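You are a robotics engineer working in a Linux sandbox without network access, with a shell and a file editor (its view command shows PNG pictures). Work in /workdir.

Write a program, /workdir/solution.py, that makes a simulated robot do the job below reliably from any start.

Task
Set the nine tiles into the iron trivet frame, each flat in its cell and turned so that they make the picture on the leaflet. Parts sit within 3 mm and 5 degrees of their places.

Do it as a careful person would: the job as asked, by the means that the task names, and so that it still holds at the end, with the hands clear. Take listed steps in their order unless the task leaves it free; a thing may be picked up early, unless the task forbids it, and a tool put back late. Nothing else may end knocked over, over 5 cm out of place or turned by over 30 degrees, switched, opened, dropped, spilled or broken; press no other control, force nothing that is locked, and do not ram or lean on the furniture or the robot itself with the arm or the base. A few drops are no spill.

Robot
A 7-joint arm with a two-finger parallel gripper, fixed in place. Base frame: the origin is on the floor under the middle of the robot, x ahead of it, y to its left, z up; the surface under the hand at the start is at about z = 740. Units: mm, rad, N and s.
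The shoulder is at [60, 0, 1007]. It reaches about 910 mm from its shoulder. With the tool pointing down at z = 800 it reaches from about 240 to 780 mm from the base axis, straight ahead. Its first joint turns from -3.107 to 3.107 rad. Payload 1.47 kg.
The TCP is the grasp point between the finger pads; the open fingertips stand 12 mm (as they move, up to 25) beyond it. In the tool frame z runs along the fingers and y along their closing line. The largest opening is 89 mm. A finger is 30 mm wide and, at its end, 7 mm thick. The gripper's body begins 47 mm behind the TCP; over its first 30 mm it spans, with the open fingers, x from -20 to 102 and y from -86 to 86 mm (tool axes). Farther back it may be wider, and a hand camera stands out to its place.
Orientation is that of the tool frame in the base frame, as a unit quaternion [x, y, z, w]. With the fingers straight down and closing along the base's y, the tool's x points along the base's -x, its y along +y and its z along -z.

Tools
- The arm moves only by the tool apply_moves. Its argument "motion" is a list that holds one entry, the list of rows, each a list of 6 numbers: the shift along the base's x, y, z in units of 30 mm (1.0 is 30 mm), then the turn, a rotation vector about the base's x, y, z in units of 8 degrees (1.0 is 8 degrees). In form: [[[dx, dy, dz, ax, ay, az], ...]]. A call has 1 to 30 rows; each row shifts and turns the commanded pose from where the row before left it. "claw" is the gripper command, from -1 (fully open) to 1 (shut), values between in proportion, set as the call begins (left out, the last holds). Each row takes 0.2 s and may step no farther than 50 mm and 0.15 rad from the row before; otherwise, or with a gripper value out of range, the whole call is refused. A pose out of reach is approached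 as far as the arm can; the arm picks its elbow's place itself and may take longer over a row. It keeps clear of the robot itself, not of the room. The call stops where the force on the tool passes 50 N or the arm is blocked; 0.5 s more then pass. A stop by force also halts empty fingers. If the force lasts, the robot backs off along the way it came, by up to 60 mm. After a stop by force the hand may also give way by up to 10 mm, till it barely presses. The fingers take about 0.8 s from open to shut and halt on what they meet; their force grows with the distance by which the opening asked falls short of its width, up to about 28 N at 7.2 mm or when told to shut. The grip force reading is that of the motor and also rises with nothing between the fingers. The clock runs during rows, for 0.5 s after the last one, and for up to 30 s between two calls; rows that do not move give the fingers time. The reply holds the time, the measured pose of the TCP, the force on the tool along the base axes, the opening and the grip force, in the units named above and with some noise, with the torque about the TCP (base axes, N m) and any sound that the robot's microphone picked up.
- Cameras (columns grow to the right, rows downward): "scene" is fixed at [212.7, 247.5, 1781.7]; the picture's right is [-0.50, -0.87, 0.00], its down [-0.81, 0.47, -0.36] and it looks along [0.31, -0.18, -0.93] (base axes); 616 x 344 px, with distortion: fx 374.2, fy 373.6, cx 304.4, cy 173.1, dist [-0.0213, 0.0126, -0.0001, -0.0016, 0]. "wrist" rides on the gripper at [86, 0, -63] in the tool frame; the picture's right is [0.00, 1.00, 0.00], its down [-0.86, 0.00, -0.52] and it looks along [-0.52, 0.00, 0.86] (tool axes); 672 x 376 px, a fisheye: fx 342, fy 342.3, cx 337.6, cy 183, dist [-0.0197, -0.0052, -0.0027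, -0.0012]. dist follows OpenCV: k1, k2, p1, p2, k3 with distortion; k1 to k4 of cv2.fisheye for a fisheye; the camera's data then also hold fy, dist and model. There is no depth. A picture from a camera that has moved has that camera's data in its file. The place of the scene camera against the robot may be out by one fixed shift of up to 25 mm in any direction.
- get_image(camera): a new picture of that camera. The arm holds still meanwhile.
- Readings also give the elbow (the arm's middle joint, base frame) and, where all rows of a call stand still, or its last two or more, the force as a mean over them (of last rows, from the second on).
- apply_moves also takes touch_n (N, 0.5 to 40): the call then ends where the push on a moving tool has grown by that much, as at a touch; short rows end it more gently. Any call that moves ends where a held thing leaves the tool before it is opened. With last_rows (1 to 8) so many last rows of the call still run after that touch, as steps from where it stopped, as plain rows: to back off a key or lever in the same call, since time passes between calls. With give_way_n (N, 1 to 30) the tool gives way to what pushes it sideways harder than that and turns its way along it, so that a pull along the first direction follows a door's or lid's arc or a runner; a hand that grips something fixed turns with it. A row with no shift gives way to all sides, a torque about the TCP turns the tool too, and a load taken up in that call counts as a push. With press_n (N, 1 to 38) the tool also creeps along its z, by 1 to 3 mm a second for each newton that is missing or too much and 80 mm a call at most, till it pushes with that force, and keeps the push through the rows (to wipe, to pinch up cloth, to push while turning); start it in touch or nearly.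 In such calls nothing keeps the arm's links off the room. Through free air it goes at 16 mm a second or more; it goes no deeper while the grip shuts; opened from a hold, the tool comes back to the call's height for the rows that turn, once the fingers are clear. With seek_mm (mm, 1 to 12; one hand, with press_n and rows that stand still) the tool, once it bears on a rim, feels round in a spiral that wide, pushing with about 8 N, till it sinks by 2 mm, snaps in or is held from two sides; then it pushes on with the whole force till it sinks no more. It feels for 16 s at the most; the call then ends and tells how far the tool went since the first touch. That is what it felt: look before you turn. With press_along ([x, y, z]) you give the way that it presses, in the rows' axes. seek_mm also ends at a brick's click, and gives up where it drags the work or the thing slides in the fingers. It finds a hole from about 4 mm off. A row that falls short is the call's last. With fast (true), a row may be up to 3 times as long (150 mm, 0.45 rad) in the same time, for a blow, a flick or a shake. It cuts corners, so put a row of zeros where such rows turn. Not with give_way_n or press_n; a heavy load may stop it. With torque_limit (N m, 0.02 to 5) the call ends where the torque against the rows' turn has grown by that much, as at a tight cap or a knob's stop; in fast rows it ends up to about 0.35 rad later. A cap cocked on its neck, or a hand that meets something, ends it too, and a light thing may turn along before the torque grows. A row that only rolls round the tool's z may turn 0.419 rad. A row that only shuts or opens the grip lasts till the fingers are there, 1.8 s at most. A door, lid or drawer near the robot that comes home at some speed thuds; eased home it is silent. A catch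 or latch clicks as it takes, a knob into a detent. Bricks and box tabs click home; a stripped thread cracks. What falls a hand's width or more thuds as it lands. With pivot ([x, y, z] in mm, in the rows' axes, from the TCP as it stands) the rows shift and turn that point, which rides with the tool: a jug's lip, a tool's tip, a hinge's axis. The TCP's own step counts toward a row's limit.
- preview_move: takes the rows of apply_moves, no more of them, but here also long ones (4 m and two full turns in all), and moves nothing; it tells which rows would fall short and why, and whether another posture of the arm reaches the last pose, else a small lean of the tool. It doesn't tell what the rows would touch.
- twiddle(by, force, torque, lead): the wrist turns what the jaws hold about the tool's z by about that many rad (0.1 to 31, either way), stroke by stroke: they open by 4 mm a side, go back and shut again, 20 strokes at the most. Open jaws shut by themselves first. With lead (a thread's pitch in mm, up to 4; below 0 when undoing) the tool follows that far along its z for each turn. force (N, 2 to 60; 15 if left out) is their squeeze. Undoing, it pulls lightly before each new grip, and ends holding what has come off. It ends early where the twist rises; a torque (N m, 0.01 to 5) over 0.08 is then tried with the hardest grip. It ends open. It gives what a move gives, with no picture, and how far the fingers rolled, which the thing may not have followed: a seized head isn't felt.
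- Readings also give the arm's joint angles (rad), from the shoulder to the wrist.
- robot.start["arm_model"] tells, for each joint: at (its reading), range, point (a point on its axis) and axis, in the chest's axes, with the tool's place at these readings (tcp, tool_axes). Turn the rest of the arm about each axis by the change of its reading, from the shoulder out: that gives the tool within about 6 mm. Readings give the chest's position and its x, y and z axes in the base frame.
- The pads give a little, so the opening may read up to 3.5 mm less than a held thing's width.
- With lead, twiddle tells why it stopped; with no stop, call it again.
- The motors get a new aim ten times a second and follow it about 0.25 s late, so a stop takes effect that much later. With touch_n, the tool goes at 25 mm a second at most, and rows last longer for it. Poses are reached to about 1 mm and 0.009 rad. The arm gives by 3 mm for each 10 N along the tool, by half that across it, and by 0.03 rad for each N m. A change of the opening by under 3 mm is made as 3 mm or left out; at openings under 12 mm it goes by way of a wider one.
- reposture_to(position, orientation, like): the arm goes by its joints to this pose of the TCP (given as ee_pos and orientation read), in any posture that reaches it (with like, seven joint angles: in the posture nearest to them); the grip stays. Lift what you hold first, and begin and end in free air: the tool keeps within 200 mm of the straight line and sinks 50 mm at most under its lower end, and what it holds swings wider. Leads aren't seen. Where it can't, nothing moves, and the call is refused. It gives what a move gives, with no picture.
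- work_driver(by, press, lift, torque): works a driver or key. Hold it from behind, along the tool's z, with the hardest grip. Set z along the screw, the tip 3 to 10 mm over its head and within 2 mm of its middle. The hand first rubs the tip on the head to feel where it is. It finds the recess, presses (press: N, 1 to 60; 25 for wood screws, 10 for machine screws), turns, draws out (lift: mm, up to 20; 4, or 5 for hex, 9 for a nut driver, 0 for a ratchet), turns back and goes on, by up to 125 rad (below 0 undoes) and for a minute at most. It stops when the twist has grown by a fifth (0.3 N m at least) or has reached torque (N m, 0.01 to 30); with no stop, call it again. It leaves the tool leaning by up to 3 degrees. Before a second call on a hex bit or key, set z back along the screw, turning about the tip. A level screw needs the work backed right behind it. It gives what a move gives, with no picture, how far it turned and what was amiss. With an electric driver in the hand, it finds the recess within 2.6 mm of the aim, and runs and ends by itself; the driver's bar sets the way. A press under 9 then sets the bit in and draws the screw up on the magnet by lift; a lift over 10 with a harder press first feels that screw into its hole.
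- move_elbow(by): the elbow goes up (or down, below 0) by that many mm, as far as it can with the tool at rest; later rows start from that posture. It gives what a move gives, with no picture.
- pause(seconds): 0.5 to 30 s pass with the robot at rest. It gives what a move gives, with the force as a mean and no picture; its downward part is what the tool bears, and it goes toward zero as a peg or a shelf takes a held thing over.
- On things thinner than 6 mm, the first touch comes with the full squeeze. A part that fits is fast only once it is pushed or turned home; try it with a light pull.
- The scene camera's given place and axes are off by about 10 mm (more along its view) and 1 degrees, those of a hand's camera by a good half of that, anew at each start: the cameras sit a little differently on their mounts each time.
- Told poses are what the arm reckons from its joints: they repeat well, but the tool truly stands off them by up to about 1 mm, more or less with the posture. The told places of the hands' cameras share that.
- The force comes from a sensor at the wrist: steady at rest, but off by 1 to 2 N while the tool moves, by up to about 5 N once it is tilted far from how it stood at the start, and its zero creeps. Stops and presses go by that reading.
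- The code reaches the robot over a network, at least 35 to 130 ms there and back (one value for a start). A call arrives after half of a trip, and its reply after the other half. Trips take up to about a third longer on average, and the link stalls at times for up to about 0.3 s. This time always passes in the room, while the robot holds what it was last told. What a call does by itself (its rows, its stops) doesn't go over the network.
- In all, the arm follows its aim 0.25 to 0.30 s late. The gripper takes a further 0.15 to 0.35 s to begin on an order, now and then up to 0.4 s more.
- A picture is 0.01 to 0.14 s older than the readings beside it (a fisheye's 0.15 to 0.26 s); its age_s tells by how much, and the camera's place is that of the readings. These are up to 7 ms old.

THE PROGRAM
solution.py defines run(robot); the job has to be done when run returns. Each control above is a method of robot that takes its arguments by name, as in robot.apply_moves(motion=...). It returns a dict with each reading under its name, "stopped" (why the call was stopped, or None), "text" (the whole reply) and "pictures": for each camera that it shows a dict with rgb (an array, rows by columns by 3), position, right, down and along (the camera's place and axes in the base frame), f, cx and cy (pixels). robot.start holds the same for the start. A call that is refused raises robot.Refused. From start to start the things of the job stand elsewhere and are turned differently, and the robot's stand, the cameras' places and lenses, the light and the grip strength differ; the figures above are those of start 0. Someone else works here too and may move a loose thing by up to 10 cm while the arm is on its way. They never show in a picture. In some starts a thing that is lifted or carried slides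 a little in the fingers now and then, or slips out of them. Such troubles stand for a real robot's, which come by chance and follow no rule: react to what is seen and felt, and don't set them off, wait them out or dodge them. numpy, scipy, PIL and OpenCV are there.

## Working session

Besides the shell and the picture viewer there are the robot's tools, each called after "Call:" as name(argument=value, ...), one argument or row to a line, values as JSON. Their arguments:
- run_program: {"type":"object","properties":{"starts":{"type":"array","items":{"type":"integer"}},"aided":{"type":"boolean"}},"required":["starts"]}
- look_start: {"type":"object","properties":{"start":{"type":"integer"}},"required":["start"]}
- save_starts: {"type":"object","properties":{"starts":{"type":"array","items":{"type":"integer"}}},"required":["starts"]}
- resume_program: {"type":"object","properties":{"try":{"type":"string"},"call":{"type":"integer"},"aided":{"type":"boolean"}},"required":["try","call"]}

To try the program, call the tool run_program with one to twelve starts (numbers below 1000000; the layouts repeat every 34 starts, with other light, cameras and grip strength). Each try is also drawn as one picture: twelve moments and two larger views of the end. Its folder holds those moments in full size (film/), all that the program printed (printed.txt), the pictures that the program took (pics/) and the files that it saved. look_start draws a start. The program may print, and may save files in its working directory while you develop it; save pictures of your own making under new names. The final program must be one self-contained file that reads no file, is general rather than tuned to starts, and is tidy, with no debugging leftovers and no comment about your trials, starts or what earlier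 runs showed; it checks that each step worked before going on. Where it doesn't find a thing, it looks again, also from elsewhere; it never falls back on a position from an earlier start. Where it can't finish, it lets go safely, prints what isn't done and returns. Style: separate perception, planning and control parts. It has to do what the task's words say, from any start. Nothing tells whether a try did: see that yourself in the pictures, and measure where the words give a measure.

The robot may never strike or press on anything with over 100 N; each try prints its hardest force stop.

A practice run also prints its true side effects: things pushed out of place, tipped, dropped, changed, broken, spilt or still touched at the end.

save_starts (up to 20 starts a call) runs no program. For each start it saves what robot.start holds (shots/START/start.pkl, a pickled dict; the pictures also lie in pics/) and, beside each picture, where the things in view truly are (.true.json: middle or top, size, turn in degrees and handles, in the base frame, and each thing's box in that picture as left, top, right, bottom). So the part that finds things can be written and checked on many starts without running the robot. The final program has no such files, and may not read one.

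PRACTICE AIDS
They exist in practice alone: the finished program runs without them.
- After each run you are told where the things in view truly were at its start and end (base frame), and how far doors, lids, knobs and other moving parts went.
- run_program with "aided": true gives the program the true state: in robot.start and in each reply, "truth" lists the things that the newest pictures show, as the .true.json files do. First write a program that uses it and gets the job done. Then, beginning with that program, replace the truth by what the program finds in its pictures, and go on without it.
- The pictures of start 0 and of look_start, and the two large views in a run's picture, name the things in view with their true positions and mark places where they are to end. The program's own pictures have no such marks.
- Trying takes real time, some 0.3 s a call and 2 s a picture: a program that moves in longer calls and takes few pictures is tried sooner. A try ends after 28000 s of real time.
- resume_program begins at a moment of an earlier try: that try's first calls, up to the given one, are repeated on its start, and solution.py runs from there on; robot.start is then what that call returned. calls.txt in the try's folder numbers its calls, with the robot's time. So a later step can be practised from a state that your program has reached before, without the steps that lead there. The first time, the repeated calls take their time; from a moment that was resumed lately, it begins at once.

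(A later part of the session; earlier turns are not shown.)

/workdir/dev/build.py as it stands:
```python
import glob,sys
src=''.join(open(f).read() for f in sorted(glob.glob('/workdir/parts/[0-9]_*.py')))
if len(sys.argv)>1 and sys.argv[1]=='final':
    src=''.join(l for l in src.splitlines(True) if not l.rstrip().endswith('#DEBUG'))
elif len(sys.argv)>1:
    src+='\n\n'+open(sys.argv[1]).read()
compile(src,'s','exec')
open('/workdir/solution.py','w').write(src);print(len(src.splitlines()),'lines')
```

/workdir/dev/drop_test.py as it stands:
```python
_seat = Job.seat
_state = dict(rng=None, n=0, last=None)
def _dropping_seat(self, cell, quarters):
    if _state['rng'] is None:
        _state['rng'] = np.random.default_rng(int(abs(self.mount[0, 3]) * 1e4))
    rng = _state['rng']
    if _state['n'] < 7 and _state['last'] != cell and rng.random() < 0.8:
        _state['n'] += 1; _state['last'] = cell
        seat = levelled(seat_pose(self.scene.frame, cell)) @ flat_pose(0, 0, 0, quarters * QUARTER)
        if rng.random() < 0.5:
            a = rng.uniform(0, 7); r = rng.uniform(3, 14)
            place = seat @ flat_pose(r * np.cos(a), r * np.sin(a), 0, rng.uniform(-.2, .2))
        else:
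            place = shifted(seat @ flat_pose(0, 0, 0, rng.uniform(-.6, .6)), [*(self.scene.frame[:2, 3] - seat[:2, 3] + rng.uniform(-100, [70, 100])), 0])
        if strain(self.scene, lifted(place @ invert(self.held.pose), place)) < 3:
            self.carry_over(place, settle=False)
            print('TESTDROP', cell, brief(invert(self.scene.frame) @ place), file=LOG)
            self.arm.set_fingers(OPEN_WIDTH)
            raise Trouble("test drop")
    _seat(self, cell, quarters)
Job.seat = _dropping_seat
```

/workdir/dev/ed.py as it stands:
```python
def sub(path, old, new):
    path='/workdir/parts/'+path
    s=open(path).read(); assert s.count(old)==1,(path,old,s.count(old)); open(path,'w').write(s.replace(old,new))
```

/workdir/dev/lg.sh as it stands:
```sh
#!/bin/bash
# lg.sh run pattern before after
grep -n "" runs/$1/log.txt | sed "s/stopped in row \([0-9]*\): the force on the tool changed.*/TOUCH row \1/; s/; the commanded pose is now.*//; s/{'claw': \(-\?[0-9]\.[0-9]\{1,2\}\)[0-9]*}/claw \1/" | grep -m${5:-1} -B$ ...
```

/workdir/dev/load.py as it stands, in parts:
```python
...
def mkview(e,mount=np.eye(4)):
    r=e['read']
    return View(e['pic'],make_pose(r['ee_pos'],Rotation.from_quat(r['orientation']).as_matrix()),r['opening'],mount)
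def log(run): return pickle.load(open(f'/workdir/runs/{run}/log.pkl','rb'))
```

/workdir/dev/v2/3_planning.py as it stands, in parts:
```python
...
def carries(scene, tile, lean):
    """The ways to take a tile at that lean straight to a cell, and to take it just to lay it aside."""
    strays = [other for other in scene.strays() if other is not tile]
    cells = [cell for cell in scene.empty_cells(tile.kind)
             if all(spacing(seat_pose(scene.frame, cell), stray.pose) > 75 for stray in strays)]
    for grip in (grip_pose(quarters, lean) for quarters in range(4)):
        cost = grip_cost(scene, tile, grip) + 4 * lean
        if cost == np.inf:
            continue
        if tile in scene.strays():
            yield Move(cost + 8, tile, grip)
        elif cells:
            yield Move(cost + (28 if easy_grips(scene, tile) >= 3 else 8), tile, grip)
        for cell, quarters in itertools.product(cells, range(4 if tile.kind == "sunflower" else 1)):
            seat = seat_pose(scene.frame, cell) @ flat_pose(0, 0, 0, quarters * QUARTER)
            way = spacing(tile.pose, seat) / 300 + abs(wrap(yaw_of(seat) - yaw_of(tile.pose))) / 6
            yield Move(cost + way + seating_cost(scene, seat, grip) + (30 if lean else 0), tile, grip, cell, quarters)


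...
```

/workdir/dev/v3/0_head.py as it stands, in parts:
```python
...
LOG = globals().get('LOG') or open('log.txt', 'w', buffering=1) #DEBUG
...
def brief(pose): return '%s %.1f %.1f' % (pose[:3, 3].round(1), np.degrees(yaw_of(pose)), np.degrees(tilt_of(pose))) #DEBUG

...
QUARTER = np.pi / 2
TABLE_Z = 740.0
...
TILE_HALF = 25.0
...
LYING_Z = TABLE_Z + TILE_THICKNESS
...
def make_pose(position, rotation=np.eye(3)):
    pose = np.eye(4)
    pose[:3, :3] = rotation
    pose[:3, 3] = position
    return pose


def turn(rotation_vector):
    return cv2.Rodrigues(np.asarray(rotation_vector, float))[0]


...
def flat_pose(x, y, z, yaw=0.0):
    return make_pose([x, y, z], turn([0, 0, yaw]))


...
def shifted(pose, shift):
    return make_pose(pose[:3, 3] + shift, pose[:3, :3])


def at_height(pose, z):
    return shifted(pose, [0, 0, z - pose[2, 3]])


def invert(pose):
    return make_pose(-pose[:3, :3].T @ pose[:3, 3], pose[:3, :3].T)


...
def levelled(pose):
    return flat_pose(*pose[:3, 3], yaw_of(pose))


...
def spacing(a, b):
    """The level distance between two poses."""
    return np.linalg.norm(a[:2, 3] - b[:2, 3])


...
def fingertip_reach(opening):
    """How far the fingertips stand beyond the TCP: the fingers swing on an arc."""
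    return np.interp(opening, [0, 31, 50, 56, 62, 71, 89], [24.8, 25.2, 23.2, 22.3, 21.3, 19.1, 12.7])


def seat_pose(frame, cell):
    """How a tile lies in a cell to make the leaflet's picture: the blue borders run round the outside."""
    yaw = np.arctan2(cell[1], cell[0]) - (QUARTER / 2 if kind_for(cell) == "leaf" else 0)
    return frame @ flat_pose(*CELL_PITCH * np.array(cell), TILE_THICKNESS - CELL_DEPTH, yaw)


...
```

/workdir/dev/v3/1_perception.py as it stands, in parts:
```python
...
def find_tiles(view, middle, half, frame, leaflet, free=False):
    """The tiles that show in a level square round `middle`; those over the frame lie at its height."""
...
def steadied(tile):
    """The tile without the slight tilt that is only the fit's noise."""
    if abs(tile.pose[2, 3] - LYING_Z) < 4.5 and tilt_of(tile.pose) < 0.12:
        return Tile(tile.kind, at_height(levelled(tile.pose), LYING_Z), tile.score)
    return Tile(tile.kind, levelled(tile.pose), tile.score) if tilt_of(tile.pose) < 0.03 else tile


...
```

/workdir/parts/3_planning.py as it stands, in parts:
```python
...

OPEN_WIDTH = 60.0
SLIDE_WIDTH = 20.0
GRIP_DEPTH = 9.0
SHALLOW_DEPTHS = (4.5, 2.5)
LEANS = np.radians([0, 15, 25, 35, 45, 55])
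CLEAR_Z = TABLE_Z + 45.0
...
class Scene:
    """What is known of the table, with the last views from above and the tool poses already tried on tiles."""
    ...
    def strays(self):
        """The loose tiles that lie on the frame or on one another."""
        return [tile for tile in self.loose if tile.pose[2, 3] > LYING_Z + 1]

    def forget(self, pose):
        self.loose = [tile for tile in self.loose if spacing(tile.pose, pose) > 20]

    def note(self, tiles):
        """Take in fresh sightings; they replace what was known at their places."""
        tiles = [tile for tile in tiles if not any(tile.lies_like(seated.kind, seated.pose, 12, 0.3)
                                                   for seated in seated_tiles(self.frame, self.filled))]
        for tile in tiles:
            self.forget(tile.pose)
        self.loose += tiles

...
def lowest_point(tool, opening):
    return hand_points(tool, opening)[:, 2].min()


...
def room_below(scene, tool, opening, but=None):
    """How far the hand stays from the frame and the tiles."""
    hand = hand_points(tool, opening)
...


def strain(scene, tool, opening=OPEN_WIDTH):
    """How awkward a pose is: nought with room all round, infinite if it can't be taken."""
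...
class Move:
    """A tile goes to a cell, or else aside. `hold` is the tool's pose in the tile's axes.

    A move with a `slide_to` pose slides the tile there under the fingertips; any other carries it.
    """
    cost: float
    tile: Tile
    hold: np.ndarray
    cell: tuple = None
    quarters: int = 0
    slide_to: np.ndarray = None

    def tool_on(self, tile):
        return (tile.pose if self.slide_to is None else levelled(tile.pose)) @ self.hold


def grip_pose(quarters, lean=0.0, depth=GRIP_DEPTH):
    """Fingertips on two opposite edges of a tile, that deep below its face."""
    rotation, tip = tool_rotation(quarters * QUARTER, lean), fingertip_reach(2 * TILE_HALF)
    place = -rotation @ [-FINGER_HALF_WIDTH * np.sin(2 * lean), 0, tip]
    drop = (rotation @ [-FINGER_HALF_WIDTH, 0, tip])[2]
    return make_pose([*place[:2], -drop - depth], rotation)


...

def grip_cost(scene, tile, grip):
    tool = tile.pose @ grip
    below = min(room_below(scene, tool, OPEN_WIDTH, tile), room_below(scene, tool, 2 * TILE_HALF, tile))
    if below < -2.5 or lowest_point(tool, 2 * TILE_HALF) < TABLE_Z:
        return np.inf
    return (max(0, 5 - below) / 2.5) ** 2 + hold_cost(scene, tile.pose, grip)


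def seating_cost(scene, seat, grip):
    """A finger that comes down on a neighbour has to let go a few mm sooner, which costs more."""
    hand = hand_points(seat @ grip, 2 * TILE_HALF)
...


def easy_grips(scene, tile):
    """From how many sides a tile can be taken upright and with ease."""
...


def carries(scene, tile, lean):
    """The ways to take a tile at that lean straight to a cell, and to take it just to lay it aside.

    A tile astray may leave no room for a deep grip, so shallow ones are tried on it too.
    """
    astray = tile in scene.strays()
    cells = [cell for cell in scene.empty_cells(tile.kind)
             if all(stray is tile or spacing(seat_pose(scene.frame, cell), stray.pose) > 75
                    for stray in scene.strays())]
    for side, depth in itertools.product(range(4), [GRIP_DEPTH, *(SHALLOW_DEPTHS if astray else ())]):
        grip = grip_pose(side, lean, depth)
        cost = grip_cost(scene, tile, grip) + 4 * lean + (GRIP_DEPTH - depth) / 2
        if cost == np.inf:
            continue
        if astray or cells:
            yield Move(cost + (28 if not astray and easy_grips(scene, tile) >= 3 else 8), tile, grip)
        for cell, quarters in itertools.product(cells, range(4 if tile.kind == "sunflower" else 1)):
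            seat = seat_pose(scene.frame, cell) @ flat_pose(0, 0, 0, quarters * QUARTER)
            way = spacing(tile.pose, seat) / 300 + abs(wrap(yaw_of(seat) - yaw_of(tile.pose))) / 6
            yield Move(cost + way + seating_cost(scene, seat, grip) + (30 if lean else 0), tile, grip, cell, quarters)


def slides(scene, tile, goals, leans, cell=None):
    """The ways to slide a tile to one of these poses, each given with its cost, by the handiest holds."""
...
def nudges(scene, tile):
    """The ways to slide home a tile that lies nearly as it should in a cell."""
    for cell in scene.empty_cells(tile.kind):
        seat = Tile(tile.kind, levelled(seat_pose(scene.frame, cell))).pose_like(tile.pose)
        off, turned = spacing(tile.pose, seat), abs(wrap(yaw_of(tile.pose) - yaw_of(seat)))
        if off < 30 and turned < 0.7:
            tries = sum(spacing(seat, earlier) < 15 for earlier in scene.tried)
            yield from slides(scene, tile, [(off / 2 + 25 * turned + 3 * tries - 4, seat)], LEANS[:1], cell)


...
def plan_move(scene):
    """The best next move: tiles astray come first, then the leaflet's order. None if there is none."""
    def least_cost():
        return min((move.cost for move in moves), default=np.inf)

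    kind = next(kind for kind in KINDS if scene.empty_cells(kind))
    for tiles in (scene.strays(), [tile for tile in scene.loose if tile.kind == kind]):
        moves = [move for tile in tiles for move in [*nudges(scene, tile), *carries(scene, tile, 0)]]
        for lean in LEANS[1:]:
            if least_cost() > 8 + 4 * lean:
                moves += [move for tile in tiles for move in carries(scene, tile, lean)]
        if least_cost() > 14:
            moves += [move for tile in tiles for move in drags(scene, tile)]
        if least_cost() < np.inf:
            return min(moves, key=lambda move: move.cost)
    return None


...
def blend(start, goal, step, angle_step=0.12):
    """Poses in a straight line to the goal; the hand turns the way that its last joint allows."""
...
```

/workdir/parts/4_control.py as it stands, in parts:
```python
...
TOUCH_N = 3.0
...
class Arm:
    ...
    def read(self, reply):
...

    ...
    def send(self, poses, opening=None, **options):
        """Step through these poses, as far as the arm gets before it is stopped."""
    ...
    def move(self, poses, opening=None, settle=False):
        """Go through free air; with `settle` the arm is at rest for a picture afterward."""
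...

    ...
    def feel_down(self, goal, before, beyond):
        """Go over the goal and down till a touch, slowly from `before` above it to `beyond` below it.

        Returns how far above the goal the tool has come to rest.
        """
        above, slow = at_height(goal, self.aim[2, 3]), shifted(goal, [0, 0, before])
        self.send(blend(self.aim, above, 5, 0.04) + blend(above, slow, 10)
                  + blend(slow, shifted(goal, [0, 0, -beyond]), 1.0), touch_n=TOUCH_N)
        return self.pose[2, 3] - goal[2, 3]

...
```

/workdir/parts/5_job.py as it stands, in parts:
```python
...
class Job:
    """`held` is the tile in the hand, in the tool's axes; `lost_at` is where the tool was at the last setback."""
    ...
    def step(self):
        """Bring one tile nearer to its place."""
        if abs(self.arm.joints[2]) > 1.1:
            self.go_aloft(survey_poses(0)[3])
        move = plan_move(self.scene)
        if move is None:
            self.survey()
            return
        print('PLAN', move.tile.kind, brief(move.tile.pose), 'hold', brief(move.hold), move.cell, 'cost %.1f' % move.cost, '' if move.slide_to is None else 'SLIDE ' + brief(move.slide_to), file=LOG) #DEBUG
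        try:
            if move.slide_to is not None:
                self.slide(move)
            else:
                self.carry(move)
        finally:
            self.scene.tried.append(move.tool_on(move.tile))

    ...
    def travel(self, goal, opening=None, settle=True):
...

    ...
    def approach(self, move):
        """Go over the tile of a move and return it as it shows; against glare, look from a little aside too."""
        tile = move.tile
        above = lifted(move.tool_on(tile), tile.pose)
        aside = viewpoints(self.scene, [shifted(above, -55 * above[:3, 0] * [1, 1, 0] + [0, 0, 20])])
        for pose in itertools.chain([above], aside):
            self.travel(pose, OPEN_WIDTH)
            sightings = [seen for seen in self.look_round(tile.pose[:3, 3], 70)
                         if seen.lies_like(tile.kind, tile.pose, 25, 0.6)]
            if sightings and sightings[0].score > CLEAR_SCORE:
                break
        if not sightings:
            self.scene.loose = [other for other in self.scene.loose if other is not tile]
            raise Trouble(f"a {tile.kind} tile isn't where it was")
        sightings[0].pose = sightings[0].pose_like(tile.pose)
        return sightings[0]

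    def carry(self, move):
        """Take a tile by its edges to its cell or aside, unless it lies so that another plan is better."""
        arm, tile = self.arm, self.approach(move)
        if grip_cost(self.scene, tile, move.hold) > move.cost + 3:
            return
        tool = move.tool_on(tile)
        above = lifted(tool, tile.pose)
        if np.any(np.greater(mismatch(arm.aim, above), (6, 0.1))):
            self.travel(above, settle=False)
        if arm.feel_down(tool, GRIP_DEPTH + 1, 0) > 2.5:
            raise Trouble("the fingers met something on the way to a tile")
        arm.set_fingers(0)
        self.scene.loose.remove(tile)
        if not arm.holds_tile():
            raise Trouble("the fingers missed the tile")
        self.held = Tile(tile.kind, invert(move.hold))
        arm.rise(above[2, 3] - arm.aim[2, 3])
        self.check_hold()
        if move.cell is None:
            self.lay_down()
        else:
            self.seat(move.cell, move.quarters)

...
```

```bash
cd /workdir && python - <<'E'
import sys; sys.path.insert(0,'dev')
from ed import sub
P='3_planning.py'
sub(P,'''OPEN_WIDTH = 60.0
''','''OPEN_WIDTH = 60.0
NARROW_WIDTH = 52.5
''')
sub(P,'''SHALLOW_DEPTHS = (4.5, 2.5)
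''','')
sub(P,'''    quarters: int = 0
    slide_to: np.ndarray = None
''','''    quarters: int = 0
    opening: float = OPEN_WIDTH
    slide_to: np.ndarray = None
''')
sub(P,'''def grip_pose(quarters, lean=0.0, depth=GRIP_DEPTH):
    """Fingertips on two opposite edges of a tile, that deep below its face."""
''','''def grip_pose(quarters, lean=0.0):
    """Fingertips on two opposite edges of a tile, nearly down to its foot."""
''')
sub(P,'''    return make_pose([*place[:2], -drop - depth], rotation)
''','''    return make_pose([*place[:2], -drop - GRIP_DEPTH], rotation)


def cramped_grips(tile, quarters):
    """Grips for a tile with little room round it, each with its drawback and its opening.

    They are shallower, off the middle, level though the tile slopes, or narrow enough to enter the joint of two tiles.
    """
    def varied(along, across, depth, pitch):
        return plain @ tips @ make_pose([along, across, depth - GRIP_DEPTH], turn([0, pitch, 0])) @ invert(tips)

    plain, tips = grip_pose(quarters), make_pose([0, 0, fingertip_reach(2 * TILE_HALF)])
    tool = tile.pose @ plain
    pitches = {0.0, round(np.arctan(tool[2, 0] / tool[2, 2]), 2)}
    for along, depth, pitch in itertools.product((0, -8, 8), (GRIP_DEPTH, 7.5, 6, 4.5), pitches):
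        drawback = (GRIP_DEPTH - depth) ** 2 / 3 + abs(along) / 10 + 2 * abs(pitch)
        yield drawback, varied(along, 0, depth, pitch), OPEN_WIDTH
    for across in (-2.25, 2.25):
        yield 10, varied(0, across, 5.5, 0), NARROW_WIDTH
''')
sub(P,'''def grip_cost(scene, tile, grip):
    tool = tile.pose @ grip
    below = min(room_below(scene, tool, OPEN_WIDTH, tile), room_below(scene, tool, 2 * TILE_HALF, tile))
''','''def grip_cost(scene, tile, grip, opening=OPEN_WIDTH):
    tool = tile.pose @ grip
    below = min(room_below(scene, tool, opening, tile), room_below(scene, tool, 2 * TILE_HALF, tile))
''')
sub(P,'''    """The ways to take a tile at that lean straight to a cell, and to take it just to lay it aside.

    A tile astray may leave no room for a deep grip, so shallow ones are tried on it too.
    """
''','''    """The ways to take a tile at that lean straight to a cell, and to take it just to lay it aside."""
''')
sub(P,'''    for side, depth in itertools.product(range(4), [GRIP_DEPTH, *(SHALLOW_DEPTHS if astray else ())]):
        grip = grip_pose(side, lean, depth)
        cost = grip_cost(scene, tile, grip) + 4 * lean + (GRIP_DEPTH - depth) / 2
        if cost == np.inf:
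            continue
        if astray or cells:
            yield Move(cost + (28 if not astray and easy_grips(scene, tile) >= 3 else 8), tile, grip)
''','''    for side in range(4):
        grips = cramped_grips(tile, side) if astray and not lean else [(4 * lean, grip_pose(side, lean), OPEN_WIDTH)]
        cost, grip, opening = min(((drawback + grip_cost(scene, tile, grip, opening), grip, opening)
                                   for drawback, grip, opening in grips), key=lambda entry: entry[0])
        if cost == np.inf:
            continue
        if astray or cells:
            yield Move(cost + (28 if not astray and easy_grips(scene, tile) >= 3 else 8), tile, grip, opening=opening)
''')
sub(P,'''            yield Move(cost + way + seating_cost(scene, seat, grip) + (30 if lean else 0), tile, grip, cell, quarters)
''','''            total = cost + way + seating_cost(scene, seat, grip) + (30 if lean else 0)
            yield Move(total, tile, grip, cell, quarters, opening)
''')
J='5_job.py'
sub(J,'''            self.travel(pose, OPEN_WIDTH)
            sightings''','''            self.travel(pose, move.opening)
            sightings''')
sub(J,'''grip_cost(self.scene, tile, move.hold) > move.cost + 3''','''grip_cost(self.scene, tile, move.hold, move.opening) > move.cost + 3''')
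sub(J,'''move.cell, 'cost %.1f' % move.cost,''','''move.cell, 'cost %.1f' % move.cost, 'o', move.opening,''')
sub('4_control.py','''        Returns how far above the goal the tool has come to rest.
        """
        above, slow = at_height(goal, self.aim[2, 3]), shifted(goal, [0, 0, before])
        self.send(blend(self.aim, above, 5, 0.04) + blend(above, slow, 10)
                  + blend(slow, shifted(goal, [0, 0, -beyond]), 1.0), touch_n=TOUCH_N)
''','''        A goal that lies too low for the fingers is raised. Returns how far above the goal the tool has come to rest.
        """
        target = shifted(goal, [0, 0, max(0, TABLE_Z - lowest_point(goal, self.opening))])
        above, slow = at_height(target, self.aim[2, 3]), shifted(target, [0, 0, before])
        self.send(blend(self.aim, above, 5, 0.04) + blend(above, slow, 10)
                  + blend(slow, shifted(target, [0, 0, -beyond]), 1.0), touch_n=TOUCH_N)
''')
E
cat > dev/t26.py <<'E'
exec(open('/workdir/dev/load.py').read())
def trial(run,idx,frame,filled,mid):
    L=log(run); v=mkview(L[idx],L[idx]['mount'])
    leaflet=flat_pose(900,0,TABLE_Z,0)
    sc=Scene(flat_pose(*frame),leaflet,[v],set(filled))
    sc.note([steadied(t) for t in find_tiles(v,[*mid,LYING_Z],170,sc.frame,leaflet,True)])
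    t0=time.time(); 
    for k in range(3):
        m=plan_move(sc)
        if m is None: print('none'); break
        tool=m.tool_on(m.tile)
        print(run,idx,m.tile.kind,brief(m.tile.pose),'hold',brief(m.hold),'tool',brief(tool),'low %.1f'%lowest_point(tool,50),m.cell,'cost %.1f'%m.cost,m.opening,m.slide_to is not None,'%.1fs'%(time.time()-t0))
        sc.tried.append(tool)
P=[(0,0),(1,0),(-1,0),(0,1),(0,-1)]
trial('016_start42',28,(556.4,49.7,763,0),[(0,0),(1,0),(-1,0)],(619,113))
trial('016_start42',32,(556.4,49.7,763,0),[(0,0),(1,0),(-1,0)],(619,113))
trial('016_start39',61,(553.6,1.6,763,0),P,(602,60))
trial('016_start39',63,(553.6,1.6,763,0),P,(602,60))
E
python dev/t26.py; grep -n -B2 "PLAN petal \[510.2\|PLAN petal \[ 542.1" runs/016_start39/log.txt | cut -c1-200;  grep -n -B2 "PLAN leaf \[658.4\|PLAN leaf \[649.5" runs/016_start41/log.txt | cut -c1-200
```

```text
016_start42 28 petal [619.1 112.9 773.6] 121.7 6.1 hold [ -0.  -10.3  15.6] -90.0 5.7 tool [626.8 117.  790.2] 31.7 1.8 low 765.9 (0, 1) cost 4.7 60.0 False 0.5s
016_start42 28 petal [619.1 112.9 773.6] 121.7 6.1 hold [ 0.7  0.  15.7] 0.0 1.7 tool [617.7 112.3 789.2] 121.5 5.8 low 762.9 (0, 1) cost 5.3 60.0 False 0.9s
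016_start42 28 petal [619.1 112.9 773.6] 121.7 6.1 hold [ 0.7 -0.  15.7] 180.0 1.7 tool [617.7 112.3 789.2] -58.5 5.8 low 762.9 (0, 1) cost 5.3 60.0 False 1.3s
016_start42 32 petal [620.7 111.9 773.3] 117.8 9.3 hold [ -0.  -11.7  13.9] -90.0 9.2 tool [629.2 115.8 788.9] 27.8 1.9 low 764.6 (0, 1) cost 5.3 60.0 False 0.4s
016_start42 32 petal [620.7 111.9 773.3] 117.8 9.3 hold [-0.  -8.  15.7] -90.0 0.0 tool [625.7 113.9 790.1] 27.5 9.3 low 763.7 (0, 1) cost 6.8 60.0 False 0.8s
016_start42 32 petal [620.7 111.9 773.3] 117.8 9.3 hold [ -0.  -11.7  13.9] 90.0 9.2 tool [629.2 115.8 788.9] -152.2 1.9 low 764.6 (0, -1) cost 8.3 60.0 False 1.2s
016_start39 61 leaf [602.4  60.9 774.8] -17.7 14.2 hold [-13.7   0.   15. ] 0.0 14.3 tool [593.3  64.2 792.7] -17.3 1.4 low 768.7 (1, 1) cost 6.6 60.0 False 0.5s
016_start39 61 leaf [602.4  60.9 774.8] -17.7 14.2 hold [ 0.   0.  25.1] 24.1 0.0 tool [602.4  60.9 799.9] 6.4 0.0 low 776.7 (1, 1) cost 7.5 60.0 True 1.0s
016_start39 61 leaf [602.4  60.9 774.8] -17.7 14.2 hold [-5.7  0.  16.5] 0.0 14.3 tool [601.   61.8 792.2] -17.3 1.4 low 768.2 (1, 1) cost 8.7 60.0 False 1.4s
016_start39 63 leaf [590.8  59.4 777. ] -28.0 14.7 hold [-13.3   0.   13.6] 0.0 13.2 tool [582.8  65.5 793.1] -26.4 6.5 low 766.4 (1, 1) cost 3.8 60.0 False 0.5s
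016_start39 63 leaf [590.8  59.4 777. ] -28.0 14.7 hold [-5.3  0.  15.1] 0.0 13.2 tool [590.1  61.8 792.8] -26.4 6.5 low 766.1 (1, 1) cost 3.9 60.0 False 1.1s
016_start39 63 leaf [590.8  59.4 777. ] -28.0 14.7 hold [-13.3   0.   13.6] 180.0 13.2 tool [582.8  65.5 793.1] 153.6 6.5 low 766.4 (1, -1) cost 5.2 60.0 False 1.6s
117-  picture 24
118-  seen [('petal', '[499.2   1.6 769.6] -180.0 0.6', 0.99), ('sunflower', '[554.8   1.  769.2] -0.1 0.3', 0.99), ('petal', '[ 542.1 -125.4  763. ] -72.1 9.0', 0.98)]
119:PLAN petal [ 542.1 -125.4  763. ] -72.1 9.0 hold [ 0.   0.  20.7] 0.0 0.0 (0, -1) cost 5.2 
--
215-  picture 40
216-  seen [('petal', '[510.2  61.8 776. ] 33.2 12.2', 1.0), ('petal', '[553.4 -53.9 768.9] -89.5 0.2', 0.99), ('petal', '[553.7  57.  769. ] 89.7 1.0', 0.87), ('petal', '[498.    1.6 769.4] -179.7 0.
217:PLAN petal [510.2  61.8 776. ] 33.2 12.2 hold [ 0.   0.  20.7] 0.0 0.0 (1, 0) cost 3.9 
268-  picture 46
269-  seen [('petal', '[760.3  -2.8 768.3] -0.4 0.5', 1.0), ('petal', '[650.6  -1.7 768.7] 179.5 0.4', 1.0), ('leaf', '[658.4  51.6 774.6] -95.7 13.2', 1.0), ('sunflower', '[706.2  -2.4 768.7] -0.4 0.
270:PLAN leaf [658.4  51.6 774.6] -95.7 13.2 hold [ 0.   0.  20.7] 0.0 0.0 (1, -1) cost 7.5 
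--
280-  picture 48
281-  seen [('petal', '[650.3  -1.4 768.3] 179.3 0.5', 1.0), ('petal', '[760.   -2.4 768.2] -0.4 0.4', 1.0), ('leaf', '[649.5  54.2 768.9] -90.5 0.3', 1.0), ('sunflower', '[706.   -2.  768.4] -0.4 0.6
282:PLAN leaf [649.5  54.2 768.9] -90.5 0.0 hold [ 0.   0.  20.7] 0.0 0.0 (1, -1) cost 11.7 
```

```bash
cd /workdir && cat > dev/wedge_test.py <<'E'
_seat = Job.seat
_state = dict(done=set())
def _wrong_seat(self, cell, quarters):
    n = len(self.scene.filled)
    if n in (5, 7, 8) and n not in _state['done']:
        seat = levelled(seat_pose(self.scene.frame, cell))
        for q in (1, -1, 2):
            place = seat @ flat_pose(0, 0, 0, q * QUARTER)
            if strain(self.scene, place @ invert(self.held.pose)) < 3:
                _state['done'].add(n)
                print('TESTDROP wrong', cell, q, file=LOG)
                return _seat(self, cell, q)
    _seat(self, cell, quarters)
Job.seat = _wrong_seat
E
python dev/build.py dev/wedge_test.py
```

```text
1585 lines
```

Call:
run_program(
  starts=[36,37,43],
)

```text
start 36: the program ran to its end; ended at 817 s after 386 calls; force stops 0; side effects: none; picture: runs/017_start36/film.png
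truly, at the start (base frame, mm): sunflower tile middle [460.0, 252.0, 745.0], turned -75.0 degrees; petal tile middle [514.0, -369.0, 745.0], turned -65.0 degrees; petal tile middle [602.0, 91.0, 745.0], turned 32.0 degrees; petal tile middle [532.0, -251.0, 745.0], turned -98.0 degrees; petal tile middle [615.0, 260.0, 745.0], turned 74.0 degrees; leaf tile middle [400.0, 117.0, 745.0], turned -6.0 degrees; leaf tile middle [635.0, -285.0, 745.0], turned -90.0 degrees; leaf tile middle [474.0, -487.0, 745.0], turned 116.0 degrees; leaf tile middle [631.0, -396.0, 745.0], turned 122.0 degrees; iron trivet frame middle [555.0, -100.0, 751.0], turned -90.0 degrees; leaflet middle [808.0, -117.0, 873.0], turned -85.0 degrees
truly, at the end (base frame, mm): sunflower tile middle [555.0, -100.0, 763.0], turned -90.0 degrees; petal tile middle [554.0, -156.0, 763.0], turned 180.0 degrees; petal tile middle [556.0, -45.0, 763.0], turned 0.0 degrees; petal tile middle [611.0, -101.0, 763.0], turned -90.0 degrees; petal tile middle [501.0, -100.0, 763.0], turned 90.0 degrees; leaf tile middle [501.0, -46.0, 763.0], turned -90.0 degrees; leaf tile middle [635.0, -285.0, 745.0], turned -90.0 degrees; leaf tile middle [474.0, -487.0, 745.0], turned 116.0 degrees; leaf tile middle [631.0, -396.0, 745.0], turned 122.0 degrees; iron trivet frame middle [555.0, -100.0, 751.0], turned -90.0 degrees; leaflet middle [808.0, -117.0, 873.0], turned -85.0 degrees
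Setback: a tile doesn't show in its cell
Setback: the fingers met something on the way to a tile
Setback: the fingers met something on the way to a tile
Setback: the fingers met something on the way to a tile
Setback: the fingers met something on the way to a tile
Setback: the fingers met something on the way to a tile
Setback: the fingers met something on the way to a tile
Setback: the fingers met something on the way to a tile
Setback: the fingers met something on the way to a tile
Setback: the fingers met something on the way to a tile
Setback: the fingers met something on the way to a tile
Setback: the fingers met something on the way to a tile
Setback: the fingers met something on the way to a tile
Setback: the fingers met something on the way to a tile
Setback: the fingers met something on the way to a tile
Setback: the fingers met something on the way to a tile
Setback: the fingers met something on the way to a tile
Setback: the fingers met something on the way to a tile
Setback: the fingers met something on the way to a tile
Setback: the fingers met something on the way to a tile
Setback: the fingers met something on the way to a tile
Setback: the fingers met something on the way to a tile
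Setback: the fingers met something on the way to a tile
Setback: the fingers met something on the way to a tile
Setback: the fingers met something on the way to a tile
Setback: the fingers met something on the way to a tile
Setback: the fingers met something on the way to a tile
Setback: the fingers met something on the way to a tile
Setback: the fingers met something on the way to a tile
Setback: the fingers met something on the way to a tile
Setback: the fingers met something on the way to a tile
Setback: the fingers met something on the way to a tile
Setback: the fingers met something on the way to a tile
Setback: the fingers met something on the way to a tile
Setback: the fingers met something on the way to a tile
Setback: the fingers met something on the way to a tile
Setback: the fingers met something on the way to a tile
Setback: the fingers met something on the way to a tile
Setback: the fingers met something on the way to a tile
Setback: the fingers met something on the way to a tile
Setback: the fingers met something on the way to a tile
Setback: the fingers met something on the way to a tile
Giving up: too many steps went wrong
Not done: leaf tile in cell (-1, -1), leaf tile in cell (-1, 1), leaf tile in cell (1, -1), leaf tile in cell (1, 1)

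start 37: the program ran to its end; ended at 840 s after 394 calls; force stops 0; side effects: none; picture: runs/017_start37/film.png
truly, at the start (base frame, mm): sunflower tile middle [581.0, 311.0, 745.0], turned 115.0 degrees; petal tile middle [600.0, -209.0, 745.0], turned -22.0 degrees; petal tile middle [595.0, 165.0, 745.0], turned 138.0 degrees; petal tile middle [453.0, -235.0, 745.0], turned -15.0 degrees; petal tile middle [786.0, 169.0, 745.0], turned 160.0 degrees; leaf tile middle [683.0, 229.0, 745.0], turned -153.0 degrees; leaf tile middle [484.0, -45.0, 745.0], turned -162.0 degrees; leaf tile middle [597.0, -462.0, 745.0], turned -33.0 degrees; leaf tile middle [684.0, -222.0, 745.0], turned 55.0 degrees; iron trivet frame middle [655.0, 0.0, 751.0], turned -90.0 degrees
truly, at the end (base frame, mm): sunflower tile middle [655.0, 0.0, 763.0], turned 90.0 degrees; petal tile middle [656.0, 55.0, 763.0], turned 0.0 degrees; petal tile middle [601.0, 0.0, 763.0], turned 90.0 degrees; petal tile middle [656.0, -55.0, 763.0], turned 180.0 degrees; petal tile middle [711.0, -1.0, 763.0], turned -90.0 degrees; leaf tile middle [683.0, 229.0, 745.0], turned -153.0 degrees; leaf tile middle [599.0, -55.0, 763.0], turned -180.0 degrees; leaf tile middle [597.0, -462.0, 745.0], turned -33.0 degrees; leaf tile middle [684.0, -222.0, 745.0], turned 55.0 degrees; iron trivet frame middle [655.0, 0.0, 751.0], turned -90.0 degrees
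Setback: a tile doesn't show in its cell
Setback: the fingers met something on the way to a tile
Setback: the fingers met something on the way to a tile
Setback: the fingers met something on the way to a tile
Setback: the fingers met something on the way to a tile
Setback: the fingers met something on the way to a tile
Setback: the fingers met something on the way to a tile
Setback: the fingers met something on the way to a tile
Setback: the fingers met something on the way to a tile
Setback: the fingers met something on the way to a tile
Setback: the fingers met something on the way to a tile
Setback: the fingers met something on the way to a tile
Setback: the fingers met something on the way to a tile
Setback: the fingers met something on the way to a tile
Setback: the fingers met something on the way to a tile
Setback: the fingers met something on the way to a tile
Setback: the fingers met something on the way to a tile
Setback: the fingers met something on the way to a tile
Setback: the fingers met something on the way to a tile
Setback: the fingers met something on the way to a tile
Setback: the fingers met something on the way to a tile
Setback: the fingers met something on the way to a tile
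Setback: the fingers met something on the way to a tile
Setback: the fingers met something on the way to a tile
Setback: the fingers met something on the way to a tile
Setback: the fingers met something on the way to a tile
Setback: the fingers met something on the way to a tile
Setback: the fingers met something on the way to a tile
Setback: the fingers met something on the way to a tile
Setback: the fingers met something on the way to a tile
Setback: the fingers met something on the way to a tile
Setback: the fingers met something on the way to a tile
Setback: the fingers met something on the way to a tile
Setback: the fingers met something on the way to a tile
Setback: the fingers met something on the way to a tile
Setback: the fingers met something on the way to a tile
Setback: the fingers met something on the way to a tile
Setback: the fingers met something on the way to a tile
Setback: the fingers met something on the way to a tile
Setback: the fingers met something on the way to a tile
Setback: the fingers met something on the way to a tile
Setback: the fingers met something on the way to a tile
Giving up: too many steps went wrong
Not done: leaf tile in cell (-1, -1), leaf tile in cell (-1, 1), leaf tile in cell (1, -1), leaf tile in cell (1, 1)

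start 43: the program ran to its end; ended at 820 s after 404 calls; force stops 0; side effects: none; picture: runs/017_start43/film.png
truly, at the start (base frame, mm): sunflower tile middle [565.0, 287.0, 745.0], turned -79.0 degrees; petal tile middle [444.0, -161.0, 745.0], turned -166.0 degrees; petal tile middle [314.0, 117.0, 745.0], turned -87.0 degrees; petal tile middle [625.0, -302.0, 745.0], turned -30.0 degrees; petal tile middle [606.0, 123.0, 745.0], turned 112.0 degrees; leaf tile middle [693.0, 158.0, 745.0], turned -37.0 degrees; leaf tile middle [387.0, -407.0, 745.0], turned -52.0 degrees; leaf tile middle [627.0, -455.0, 745.0], turned -171.0 degrees; leaf tile middle [436.0, -260.0, 745.0], turned 56.0 degrees; iron trivet frame middle [605.0, -50.0, 751.0], turned -90.0 degrees
truly, at the end (base frame, mm): sunflower tile middle [606.0, -50.0, 763.0], turned -90.0 degrees; petal tile middle [605.0, -105.0, 763.0], turned 180.0 degrees; petal tile middle [604.0, 5.0, 763.0], turned 0.0 degrees; petal tile middle [661.0, -51.0, 763.0], turned -90.0 degrees; petal tile middle [550.0, -50.0, 763.0], turned 90.0 degrees; leaf tile middle [661.0, 4.0, 763.0], turned 0.0 degrees; leaf tile middle [387.0, -407.0, 745.0], turned -52.0 degrees; leaf tile middle [627.0, -455.0, 745.0], turned -171.0 degrees; leaf tile middle [464.0, -326.0, 745.0], turned 57.0 degrees; iron trivet frame middle [605.0, -50.0, 751.0], turned -90.0 degrees
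Setback: a leaf tile isn't where it was
Setback: a tile doesn't show in its cell
Setback: the fingers met something on the way to a tile
Setback: the fingers met something on the way to a tile
Setback: the fingers met something on the way to a tile
Setback: the fingers met something on the way to a tile
Setback: the fingers met something on the way to a tile
Setback: the fingers met something on the way to a tile
Setback: the fingers met something on the way to a tile
Setback: the fingers met something on the way to a tile
Setback: the fingers met something on the way to a tile
Setback: the fingers met something on the way to a tile
Setback: the fingers met something on the way to a tile
Setback: the fingers met something on the way to a tile
Setback: the fingers met something on the way to a tile
Setback: the fingers met something on the way to a tile
Setback: the fingers met something on the way to a tile
Setback: the fingers met something on the way to a tile
Setback: the fingers met something on the way to a tile
Setback: the fingers met something on the way to a tile
Setback: the fingers met something on the way to a tile
Setback: the fingers met something on the way to a tile
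Setback: the fingers met something on the way to a tile
Setback: the fingers met something on the way to a tile
Setback: the fingers met something on the way to a tile
Setback: the fingers met something on the way to a tile
Setback: the fingers met something on the way to a tile
Setback: the fingers met something on the way to a tile
Setback: the fingers met something on the way to a tile
Setback: the fingers met something on the way to a tile
Setback: the fingers met something on the way to a tile
Setback: the fingers met something on the way to a tile
Setback: the fingers met something on the way to a tile
Setback: the fingers met something on the way to a tile
Setback: the fingers met something on the way to a tile
Setback: the fingers met something on the way to a tile
Setback: the fingers met something on the way to a tile
Setback: the fingers met something on the way to a tile
Setback: the fingers met something on the way to a tile
Setback: the fingers met something on the way to a tile
Setback: the fingers met something on the way to a tile
Giving up: too many steps went wrong
Not done: leaf tile in cell (-1, -1), leaf tile in cell (-1, 1), leaf tile in cell (1, -1), leaf tile in cell (1, 1)
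```

```bash
cd /workdir && W=230 dev/lg.sh 017_start36 "fingers met" 12 26; for r in 36 37 43; do grep -B1 "fingers met" runs/017_start$r/log.txt | grep -o "err \[[^]]*\]\|F \[[^]]*\]" | paste - - | head -12 | tr '\n' ' '; echo; done
```

```text
147:  CHECK (-1, 1) 0.18 [  1.8   9.4 -19.7] 0.4 13.2 False
148:TROUBLE a tile doesn't show in its cell
149:   move 2 claw -0.35 to [502.4 -45.7 897.2] 0.1 1.9 err [-0.  -0.1 -0.2] [-0.1 -0.1  0.2] q [ 0.52  0.03 -0.63  2.22  0.01  0.93 -0.12] o 59.9 F [0.1, 0.0, 0.0] t 210.7 
150:   move 2 {} to [482.4 -45.7 897.1] 0.1 1.9 err [ 0.2  0.2 -0.1] [-0.1 -0.3  0.2] q [ 0.52 -0.04 -0.62  2.29 -0.04  0.92 -0.08] o 59.9 F [-0.2, 0.4, -0.2] t 211.8 
151:   move 4 claw -1.0 to [502.4 -45.7 910. ] 0.1 1.9 err [ 0.5 -0.3  0. ] [-0.1 -0.3  0.2] q [ 0.52  0.01 -0.62  2.2  -0.    0.96 -0.1 ] o 88.8 F [-0.1, 0.6, -0.1] t 213.2 
152:  picture 31
153:  seen [('petal', '[555.9 -43.1 768.2] 90.0 0.9', 0.99), ('leaf', '[501.2 -44.  769.1] 0.7 0.9', 0.99), ('sunflower', '[556.4 -98.  769.1] 0.3 0.8', 0.98), ('petal', '[501.6 -98.3 768.9] -179.9 0.3', 0.98), ('petal', '[ 555.5 
154:PLAN leaf [501.2 -44.  769.1] 0.7 0.0 hold [ 0.   2.2 17.7] 0.0 0.0 (-1, 1) cost 16.0 o 52.5 
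155:   move 6 claw -0.18 to [501.1 -41.8 813.7] 0.7 0.0 err [-0.2 -0.1 -0.4] [-0.2 -0.   0.1] q [ 0.48  0.19 -0.57  2.33  0.17  0.65 -0.23] o 52.9 F [0.1, 0.4, -0.5] t 216.4 
156:  picture 32
157:  seen [('leaf', '[500.9 -44.4 768.5] 1.0 0.4', 0.99)]
158:   move 13 {'touch_n': 3.0} to [500.9 -42.1 786.2] 1.0 0.0 err [0.2 0.2 4.9] [-0.3 -0.  -0.2] q [ 0.46  0.26 -0.54  2.34  0.23  0.59 -0.27] o 52.9 F [0.1, 0.3, 1.0] t 220.1 TOUCH row 11
159:TROUBLE the fingers met something on the way to a tile
160:   move 2 claw -0.35 to [500.9 -42.1 791.1] 1.0 0.0 err [ 0.2  0.2 -0.1] [-0.2 -0.  -0.2] q [ 0.46  0.26 -0.54  2.34  0.23  0.59 -0.27] o 59.9 F [0.2, 0.3, 0.2] t 221.5 
161:   move 4 {} to [480.9 -42.1 821.6] 1.0 0.0 err [0.2 0.1 0.1] [ 0.2 -0.2  0.3] q [ 0.49  0.1  -0.59  2.4   0.1   0.65 -0.2 ] o 59.9 F [0.0, 0.1, 0.0] t 223.0 
162:   move 6 claw -1.0 to [500.9 -42.1 910. ] 1.0 0.0 err [-0.8 -0.1  0. ] [ 0.2 -0.2  0.3] q [ 0.49 -0.03 -0.58  2.24 -0.01  0.92 -0.11] o 88.8 F [-0.2, 0.3, 0.1] t 224.8 
163:  picture 33
164:  seen [('petal', '[556.1 -43.4 768.3] 89.9 0.6', 0.99), ('leaf', '[501.2 -44.3 769.1] 0.7 0.7', 0.99), ('sunflower', '[556.4 -98.3 768.9] 0.3 0.8', 0.98), ('petal', '[ 555.4 -154.4  768.9] -90.1 0.2', 0.94), ('petal', '[502. 
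165:PLAN leaf [501.2 -44.3 769.1] 0.7 0.0 hold [-2.2  0.  17.7] 90.0 0.0 (1, 1) cost 19.4 o 52.5 
166:   move 17 claw -0.18 to [499.  -44.4 813.7] 90.7 0.0 err [ 0.  -0.3 -0.5] [ 0.1 -0.1  0.1] q [ 0.36  0.18 -0.46  2.34  0.13  0.65 -1.78] o 52.9 F [0.3, 0.4, 0.2] t 230.2 
167:  picture 34
168:  seen [('leaf', '[501.  -44.3 769.2] 0.9 0.2', 0.98)]
169:   move 13 {'touch_n': 3.0} to [498.8 -44.4 786.9] 90.9 0.0 err [ 0.7 -0.2  4.4] [ 0.  -0.2 -0.1] q [ 0.4   0.24 -0.49  2.35  0.21  0.59 -1.84] o 52.9 F [-0.2, 0.4, 0.8] t 233.8 TOUCH row 12
170:TROUBLE the fingers met something on the way to a tile
171:   move 2 claw -0.35 to [498.8 -44.4 791.3] 90.9 0.0 err [ 0.7 -0.2 -0.1] [ 0.  -0.2 -0.1] q [ 0.4   0.24 -0.49  2.35  0.21  0.59 -1.84] o 59.9 F [0.0, 0.0, 0.5] t 235.7 
172:   move 4 {} to [479.  -44.4 821.6] 90.9 0.0 err [-1.1 -0.3 -0.4] [ 0.  -0.2 -0.2] q [ 0.42  0.09 -0.53  2.41  0.08  0.64 -1.75] o 59.9 F [-0.4, 0.2, 0.0] t 237.1 
173:   move 6 claw -1.0 to [498.8 -44.4 910. ] 90.9 0.0 err [0.2 0.1 0.2] [ 0.  -0.2  0. ] q [ 0.42 -0.03 -0.52  2.24 -0.02  0.92 -1.68] o 88.8 F [0.1, 0.1, -0.2] t 238.9 
174:  picture 35
175:  seen [('petal', '[611.3 -99.2 768.8] 0.1 0.1', 0.99), ('petal', '[ 555.2 -154.6  768.8] -90.0 0.3', 0.99), ('petal', '[556.2 -43.5 768.8] 90.0 0.5', 0.99), ('petal', '[501.4 -99.2 768.2] 179.9 0.4', 0.99), ('sunflower', '[55
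176:PLAN leaf [500.8 -44.6 768.6] 1.0 0.0 hold [-2.2  0.  17.7] -90.0 0.0 (1, 1) cost 18.7 o 52.5 
177:   move 30 claw -0.18 to [498.6 -44.6 813.7] -89.0 0.0 err [ 0.3 -0.6 -1. ] [0.1 0.1 0.1] q [ 0.54  0.2  -0.64  2.34  0.2   0.65  1.3 ] o 52.9 F [-0.1, 0.3, 0.1] t 247.2 
178:  picture 36
179:  seen [('petal', '[501.9 -98.5 768.9] 179.9 0.4', 1.0), ('leaf', '[501.3 -44.2 769. ] 0.9 0.3', 0.99)]
180:   move 13 {'touch_n': 3.0} to [499.1 -44.3 786.7] -89.1 0.0 err [0.7 0.2 4.8] [0.2 0.  0.2] q [ 0.52  0.26 -0.6   2.34  0.27  0.6   1.26] o 52.9 F [0.2, 0.3, 0.1] t 250.9 TOUCH row 11
181:TROUBLE the fingers met something on the way to a tile
182:   move 2 claw -0.35 to [499.1 -44.3 791.5] -89.1 0.0 err [0.8 0.2 0. ] [0.2 0.  0.2] q [ 0.52  0.26 -0.6   2.34  0.27  0.6   1.26] o 59.9 F [0.0, 0.3, -0.2] t 252.3 
183:   move 4 {} to [479.3 -44.2 821.6] -89.1 0.0 err [ 0.5  0.7 -0.9] [ 0.1 -0.1  0.2] q [ 0.56  0.11 -0.66  2.41  0.12  0.65  1.36] o 59.9 F [0.0, 0.3, 0.1] t 253.8 
184:   move 6 claw -1.0 to [499.1 -44.3 910. ] -89.1 0.0 err [ 0.  -0.2  0.1] [0.1 0.1 0.2] q [ 0.56 -0.03 -0.66  2.24 -0.02  0.92  1.47] o 88.8 F [0.1, 0.1, -0.3] t 255.6 
185:  picture 37
err [0.2 0.2 4.9]	F [0.1, 0.3, 1.0] err [ 0.7 -0.2  4.4]	F [-0.2, 0.4, 0.8] err [0.7 0.2 4.8]	F [0.2, 0.3, 0.1] err [0.5 0.4 4.8]	F [-0.1, 0.4, 0.9] err [-0.8 -0.1  4.2]	F [0.1, 0.2, 0.1] err [ 0.  -0.4  4.8]	F [-0.2, 0.1, 1.0] err [0.2 0.3 4.9]	F [-0.1, 0.4, 0.5] err [ 1.4 -0.7  4.6]	F [0.1, 0.4, 0.2] err [ 0.8 -0.2  5.1]	F [-0.2, 0.2, 0.1] err [0.1 0.6 4.4]	F [-0.4, 0.9, 0.7] err [-0.6  0.3  4.5]	F [-0.8, 0.0, 3.2] err [ 0.  -0.3  5. ]	F [-1.0, 0.1, 1.6] 
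err [ 0.6 -0.1  4.3]	F [-1.1, 0.4, 1.6] err [0.2 0.1 4.6]	F [-0.8, -0.4, 0.4] err [ 0.1 -0.1  4.5]	F [-0.6, 0.2, 1.1] err [-0.8 -0.6  4.2]	F [-0.1, -0.1, 0.8] err [-0.   0.1  4.1]	F [-0.9, 0.1, 1.0] err [-0.1  0.5  4. ]	F [-0.5, -0.1, 1.0] err [ 0.2 -0.1  4.3]	F [-0.8, -0.1, 1.3] err [0.  0.  4.1]	F [-0.4, 0.0, 1.3] err [-0.3  0.2  4.2]	F [-0.1, 0.3, 1.0] err [ 0.7 -0.1  3.8]	F [-1.0, 0.1, 2.0] err [0.9 0.3 3.7]	F [-1.0, 0.0, 1.5] err [-0.2  0.1  4.1]	F [-0.5, 0.1, 0.5] 
err [ 0.5 -0.1  3.4]	F [-0.5, -0.1, 1.0] err [0.5 0.3 3.9]	F [-0.4, 0.2, 1.0] err [-0.3  0.2  3.9]	F [-0.1, 0.1, 0.3] err [0.5 0.3 3.6]	F [-0.3, 0.1, 1.1] err [0.1 0.1 3.6]	F [-0.3, 0.1, 0.9] err [ 0.4 -0.2  3.7]	F [-0.4, 0.2, 0.5] err [ 0.6 -0.4  3.9]	F [-0.5, 0.3, 0.4] err [0.3 0.  3.8]	F [-0.5, 0.3, 0.6] err [0.1 0.3 4. ]	F [-0.5, 0.3, 0.8] err [0.3 0.1 3.4]	F [-0.2, 0.2, 0.8] err [-0.1 -0.2  4. ]	F [-0.5, 0.2, 0.7] err [0.4 0.2 3.7]	F [-0.6, 0.1, 1.0] 
```

```bash
cd /workdir && python - <<'E'
import sys; sys.path.insert(0,'dev')
from ed import sub
P='3_planning.py'
sub(P,'''NARROW_WIDTH = 52.5
''','')
sub(P,'''    opening: float = OPEN_WIDTH
    slide_to''','''    slide_to''')
sub(P,'''    """Grips for a tile with little room round it, each with its drawback and its opening.

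    They are shallower, off the middle, level though the tile slopes, or narrow enough to enter the joint of two tiles.
    """
    def varied(along, across, depth, pitch):
        return plain @ tips @ make_pose([along, across, depth - GRIP_DEPTH], turn([0, pitch, 0])) @ invert(tips)

    plain,''','''    """Grips for a tile with little room round it, with their drawbacks: shallow, off the middle, level on a slope."""
    plain,''')
sub(P,'''        drawback = (GRIP_DEPTH - depth) ** 2 / 3 + abs(along) / 10 + 2 * abs(pitch)
        yield drawback, varied(along, 0, depth, pitch), OPEN_WIDTH
    for across in (-2.25, 2.25):
        yield 10, varied(0, across, 5.5, 0), NARROW_WIDTH
''','''        change = make_pose([along, 0, depth - GRIP_DEPTH], turn([0, pitch, 0]))
        yield (GRIP_DEPTH - depth) ** 2 / 3 + abs(along) / 10 + 2 * abs(pitch), plain @ tips @ change @ invert(tips)
''')
sub(P,'''def grip_cost(scene, tile, grip, opening=OPEN_WIDTH):
    tool = tile.pose @ grip
    below = min(room_below(scene, tool, opening, tile),''','''def grip_cost(scene, tile, grip):
    tool = tile.pose @ grip
    below = min(room_below(scene, tool, OPEN_WIDTH, tile),''')
sub(P,'''[(4 * lean, grip_pose(side, lean), OPEN_WIDTH)]
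        cost, grip, opening = min(((drawback + grip_cost(scene, tile, grip, opening), grip, opening)
                                   for drawback, grip, opening in grips), key=lambda entry: entry[0])
''','''[(4 * lean, grip_pose(side, lean))]
        cost, grip = min(((drawback + grip_cost(scene, tile, grip), grip) for drawback, grip in grips),
                         key=lambda entry: entry[0])
''')
sub(P,''', tile, grip, opening=opening)''',''', tile, grip)''')
sub(P,'''            total = cost + way + seating_cost(scene, seat, grip) + (30 if lean else 0)
            yield Move(total, tile, grip, cell, quarters, opening)
''','''            yield Move(cost + way + seating_cost(scene, seat, grip) + (30 if lean else 0), tile, grip, cell, quarters)
''')
sub(P,'''            tries = sum(spacing(seat, earlier) < 15 for earlier in scene.tried)
            yield from slides(scene, tile, [(off / 2 + 25 * turned + 3 * tries - 4, seat)], LEANS[:1], cell)
''','''            cost = off / 2 + 25 * turned + 3 * scene.tries_at(seat) - 4
            yield from slides(scene, tile, [(cost, seat)], LEANS[:1], cell)
''')
sub(P,'''    def forget(self, pose):''','''    def tries_at(self, pose):
        return sum(spacing(pose, earlier) < 20 for earlier in self.tried)

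    def forget(self, pose):''')
sub(P,'''    for tiles in (scene.strays(), [tile for tile in scene.loose if tile.kind == kind]):
        moves =''','''    for group in (scene.strays(), [tile for tile in scene.loose if tile.kind == kind]):
        tiles = [tile for tile in group if scene.tries_at(tile.pose) < MOST_TRIES]
        moves =''')
sub(P,'''LEANS = np''','''MOST_TRIES = 10
LEANS = np''')
J='5_job.py'
sub(J,'''            self.travel(pose, move.opening)
''','''            self.travel(pose, OPEN_WIDTH)
''')
sub(J,'''move.hold, move.opening)''','''move.hold)''')
sub(J,''' 'o', move.opening,''','')
E
sed -i 's/m.opening,//' dev/t26.py; python dev/t26.py | head -4; python dev/build.py dev/drop_test.py
```

```text
016_start42 28 petal [619.1 112.9 773.6] 121.7 6.1 hold [ -0.  -10.3  15.6] -90.0 5.7 tool [626.8 117.  790.2] 31.7 1.8 low 765.9 (0, 1) cost 4.7 False 0.4s
016_start42 28 petal [619.1 112.9 773.6] 121.7 6.1 hold [ 0.7  0.  15.7] 0.0 1.7 tool [617.7 112.3 789.2] 121.5 5.8 low 762.9 (0, 1) cost 5.3 False 0.8s
016_start42 28 petal [619.1 112.9 773.6] 121.7 6.1 hold [ 0.7 -0.  15.7] 180.0 1.7 tool [617.7 112.3 789.2] -58.5 5.8 low 762.9 (0, 1) cost 5.3 False 1.1s
016_start42 32 petal [620.7 111.9 773.3] 117.8 9.3 hold [ -0.  -11.7  13.9] -90.0 9.2 tool [629.2 115.8 788.9] 27.8 1.9 low 764.6 (0, 1) cost 5.3 False 0.3s
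1586 lines
```

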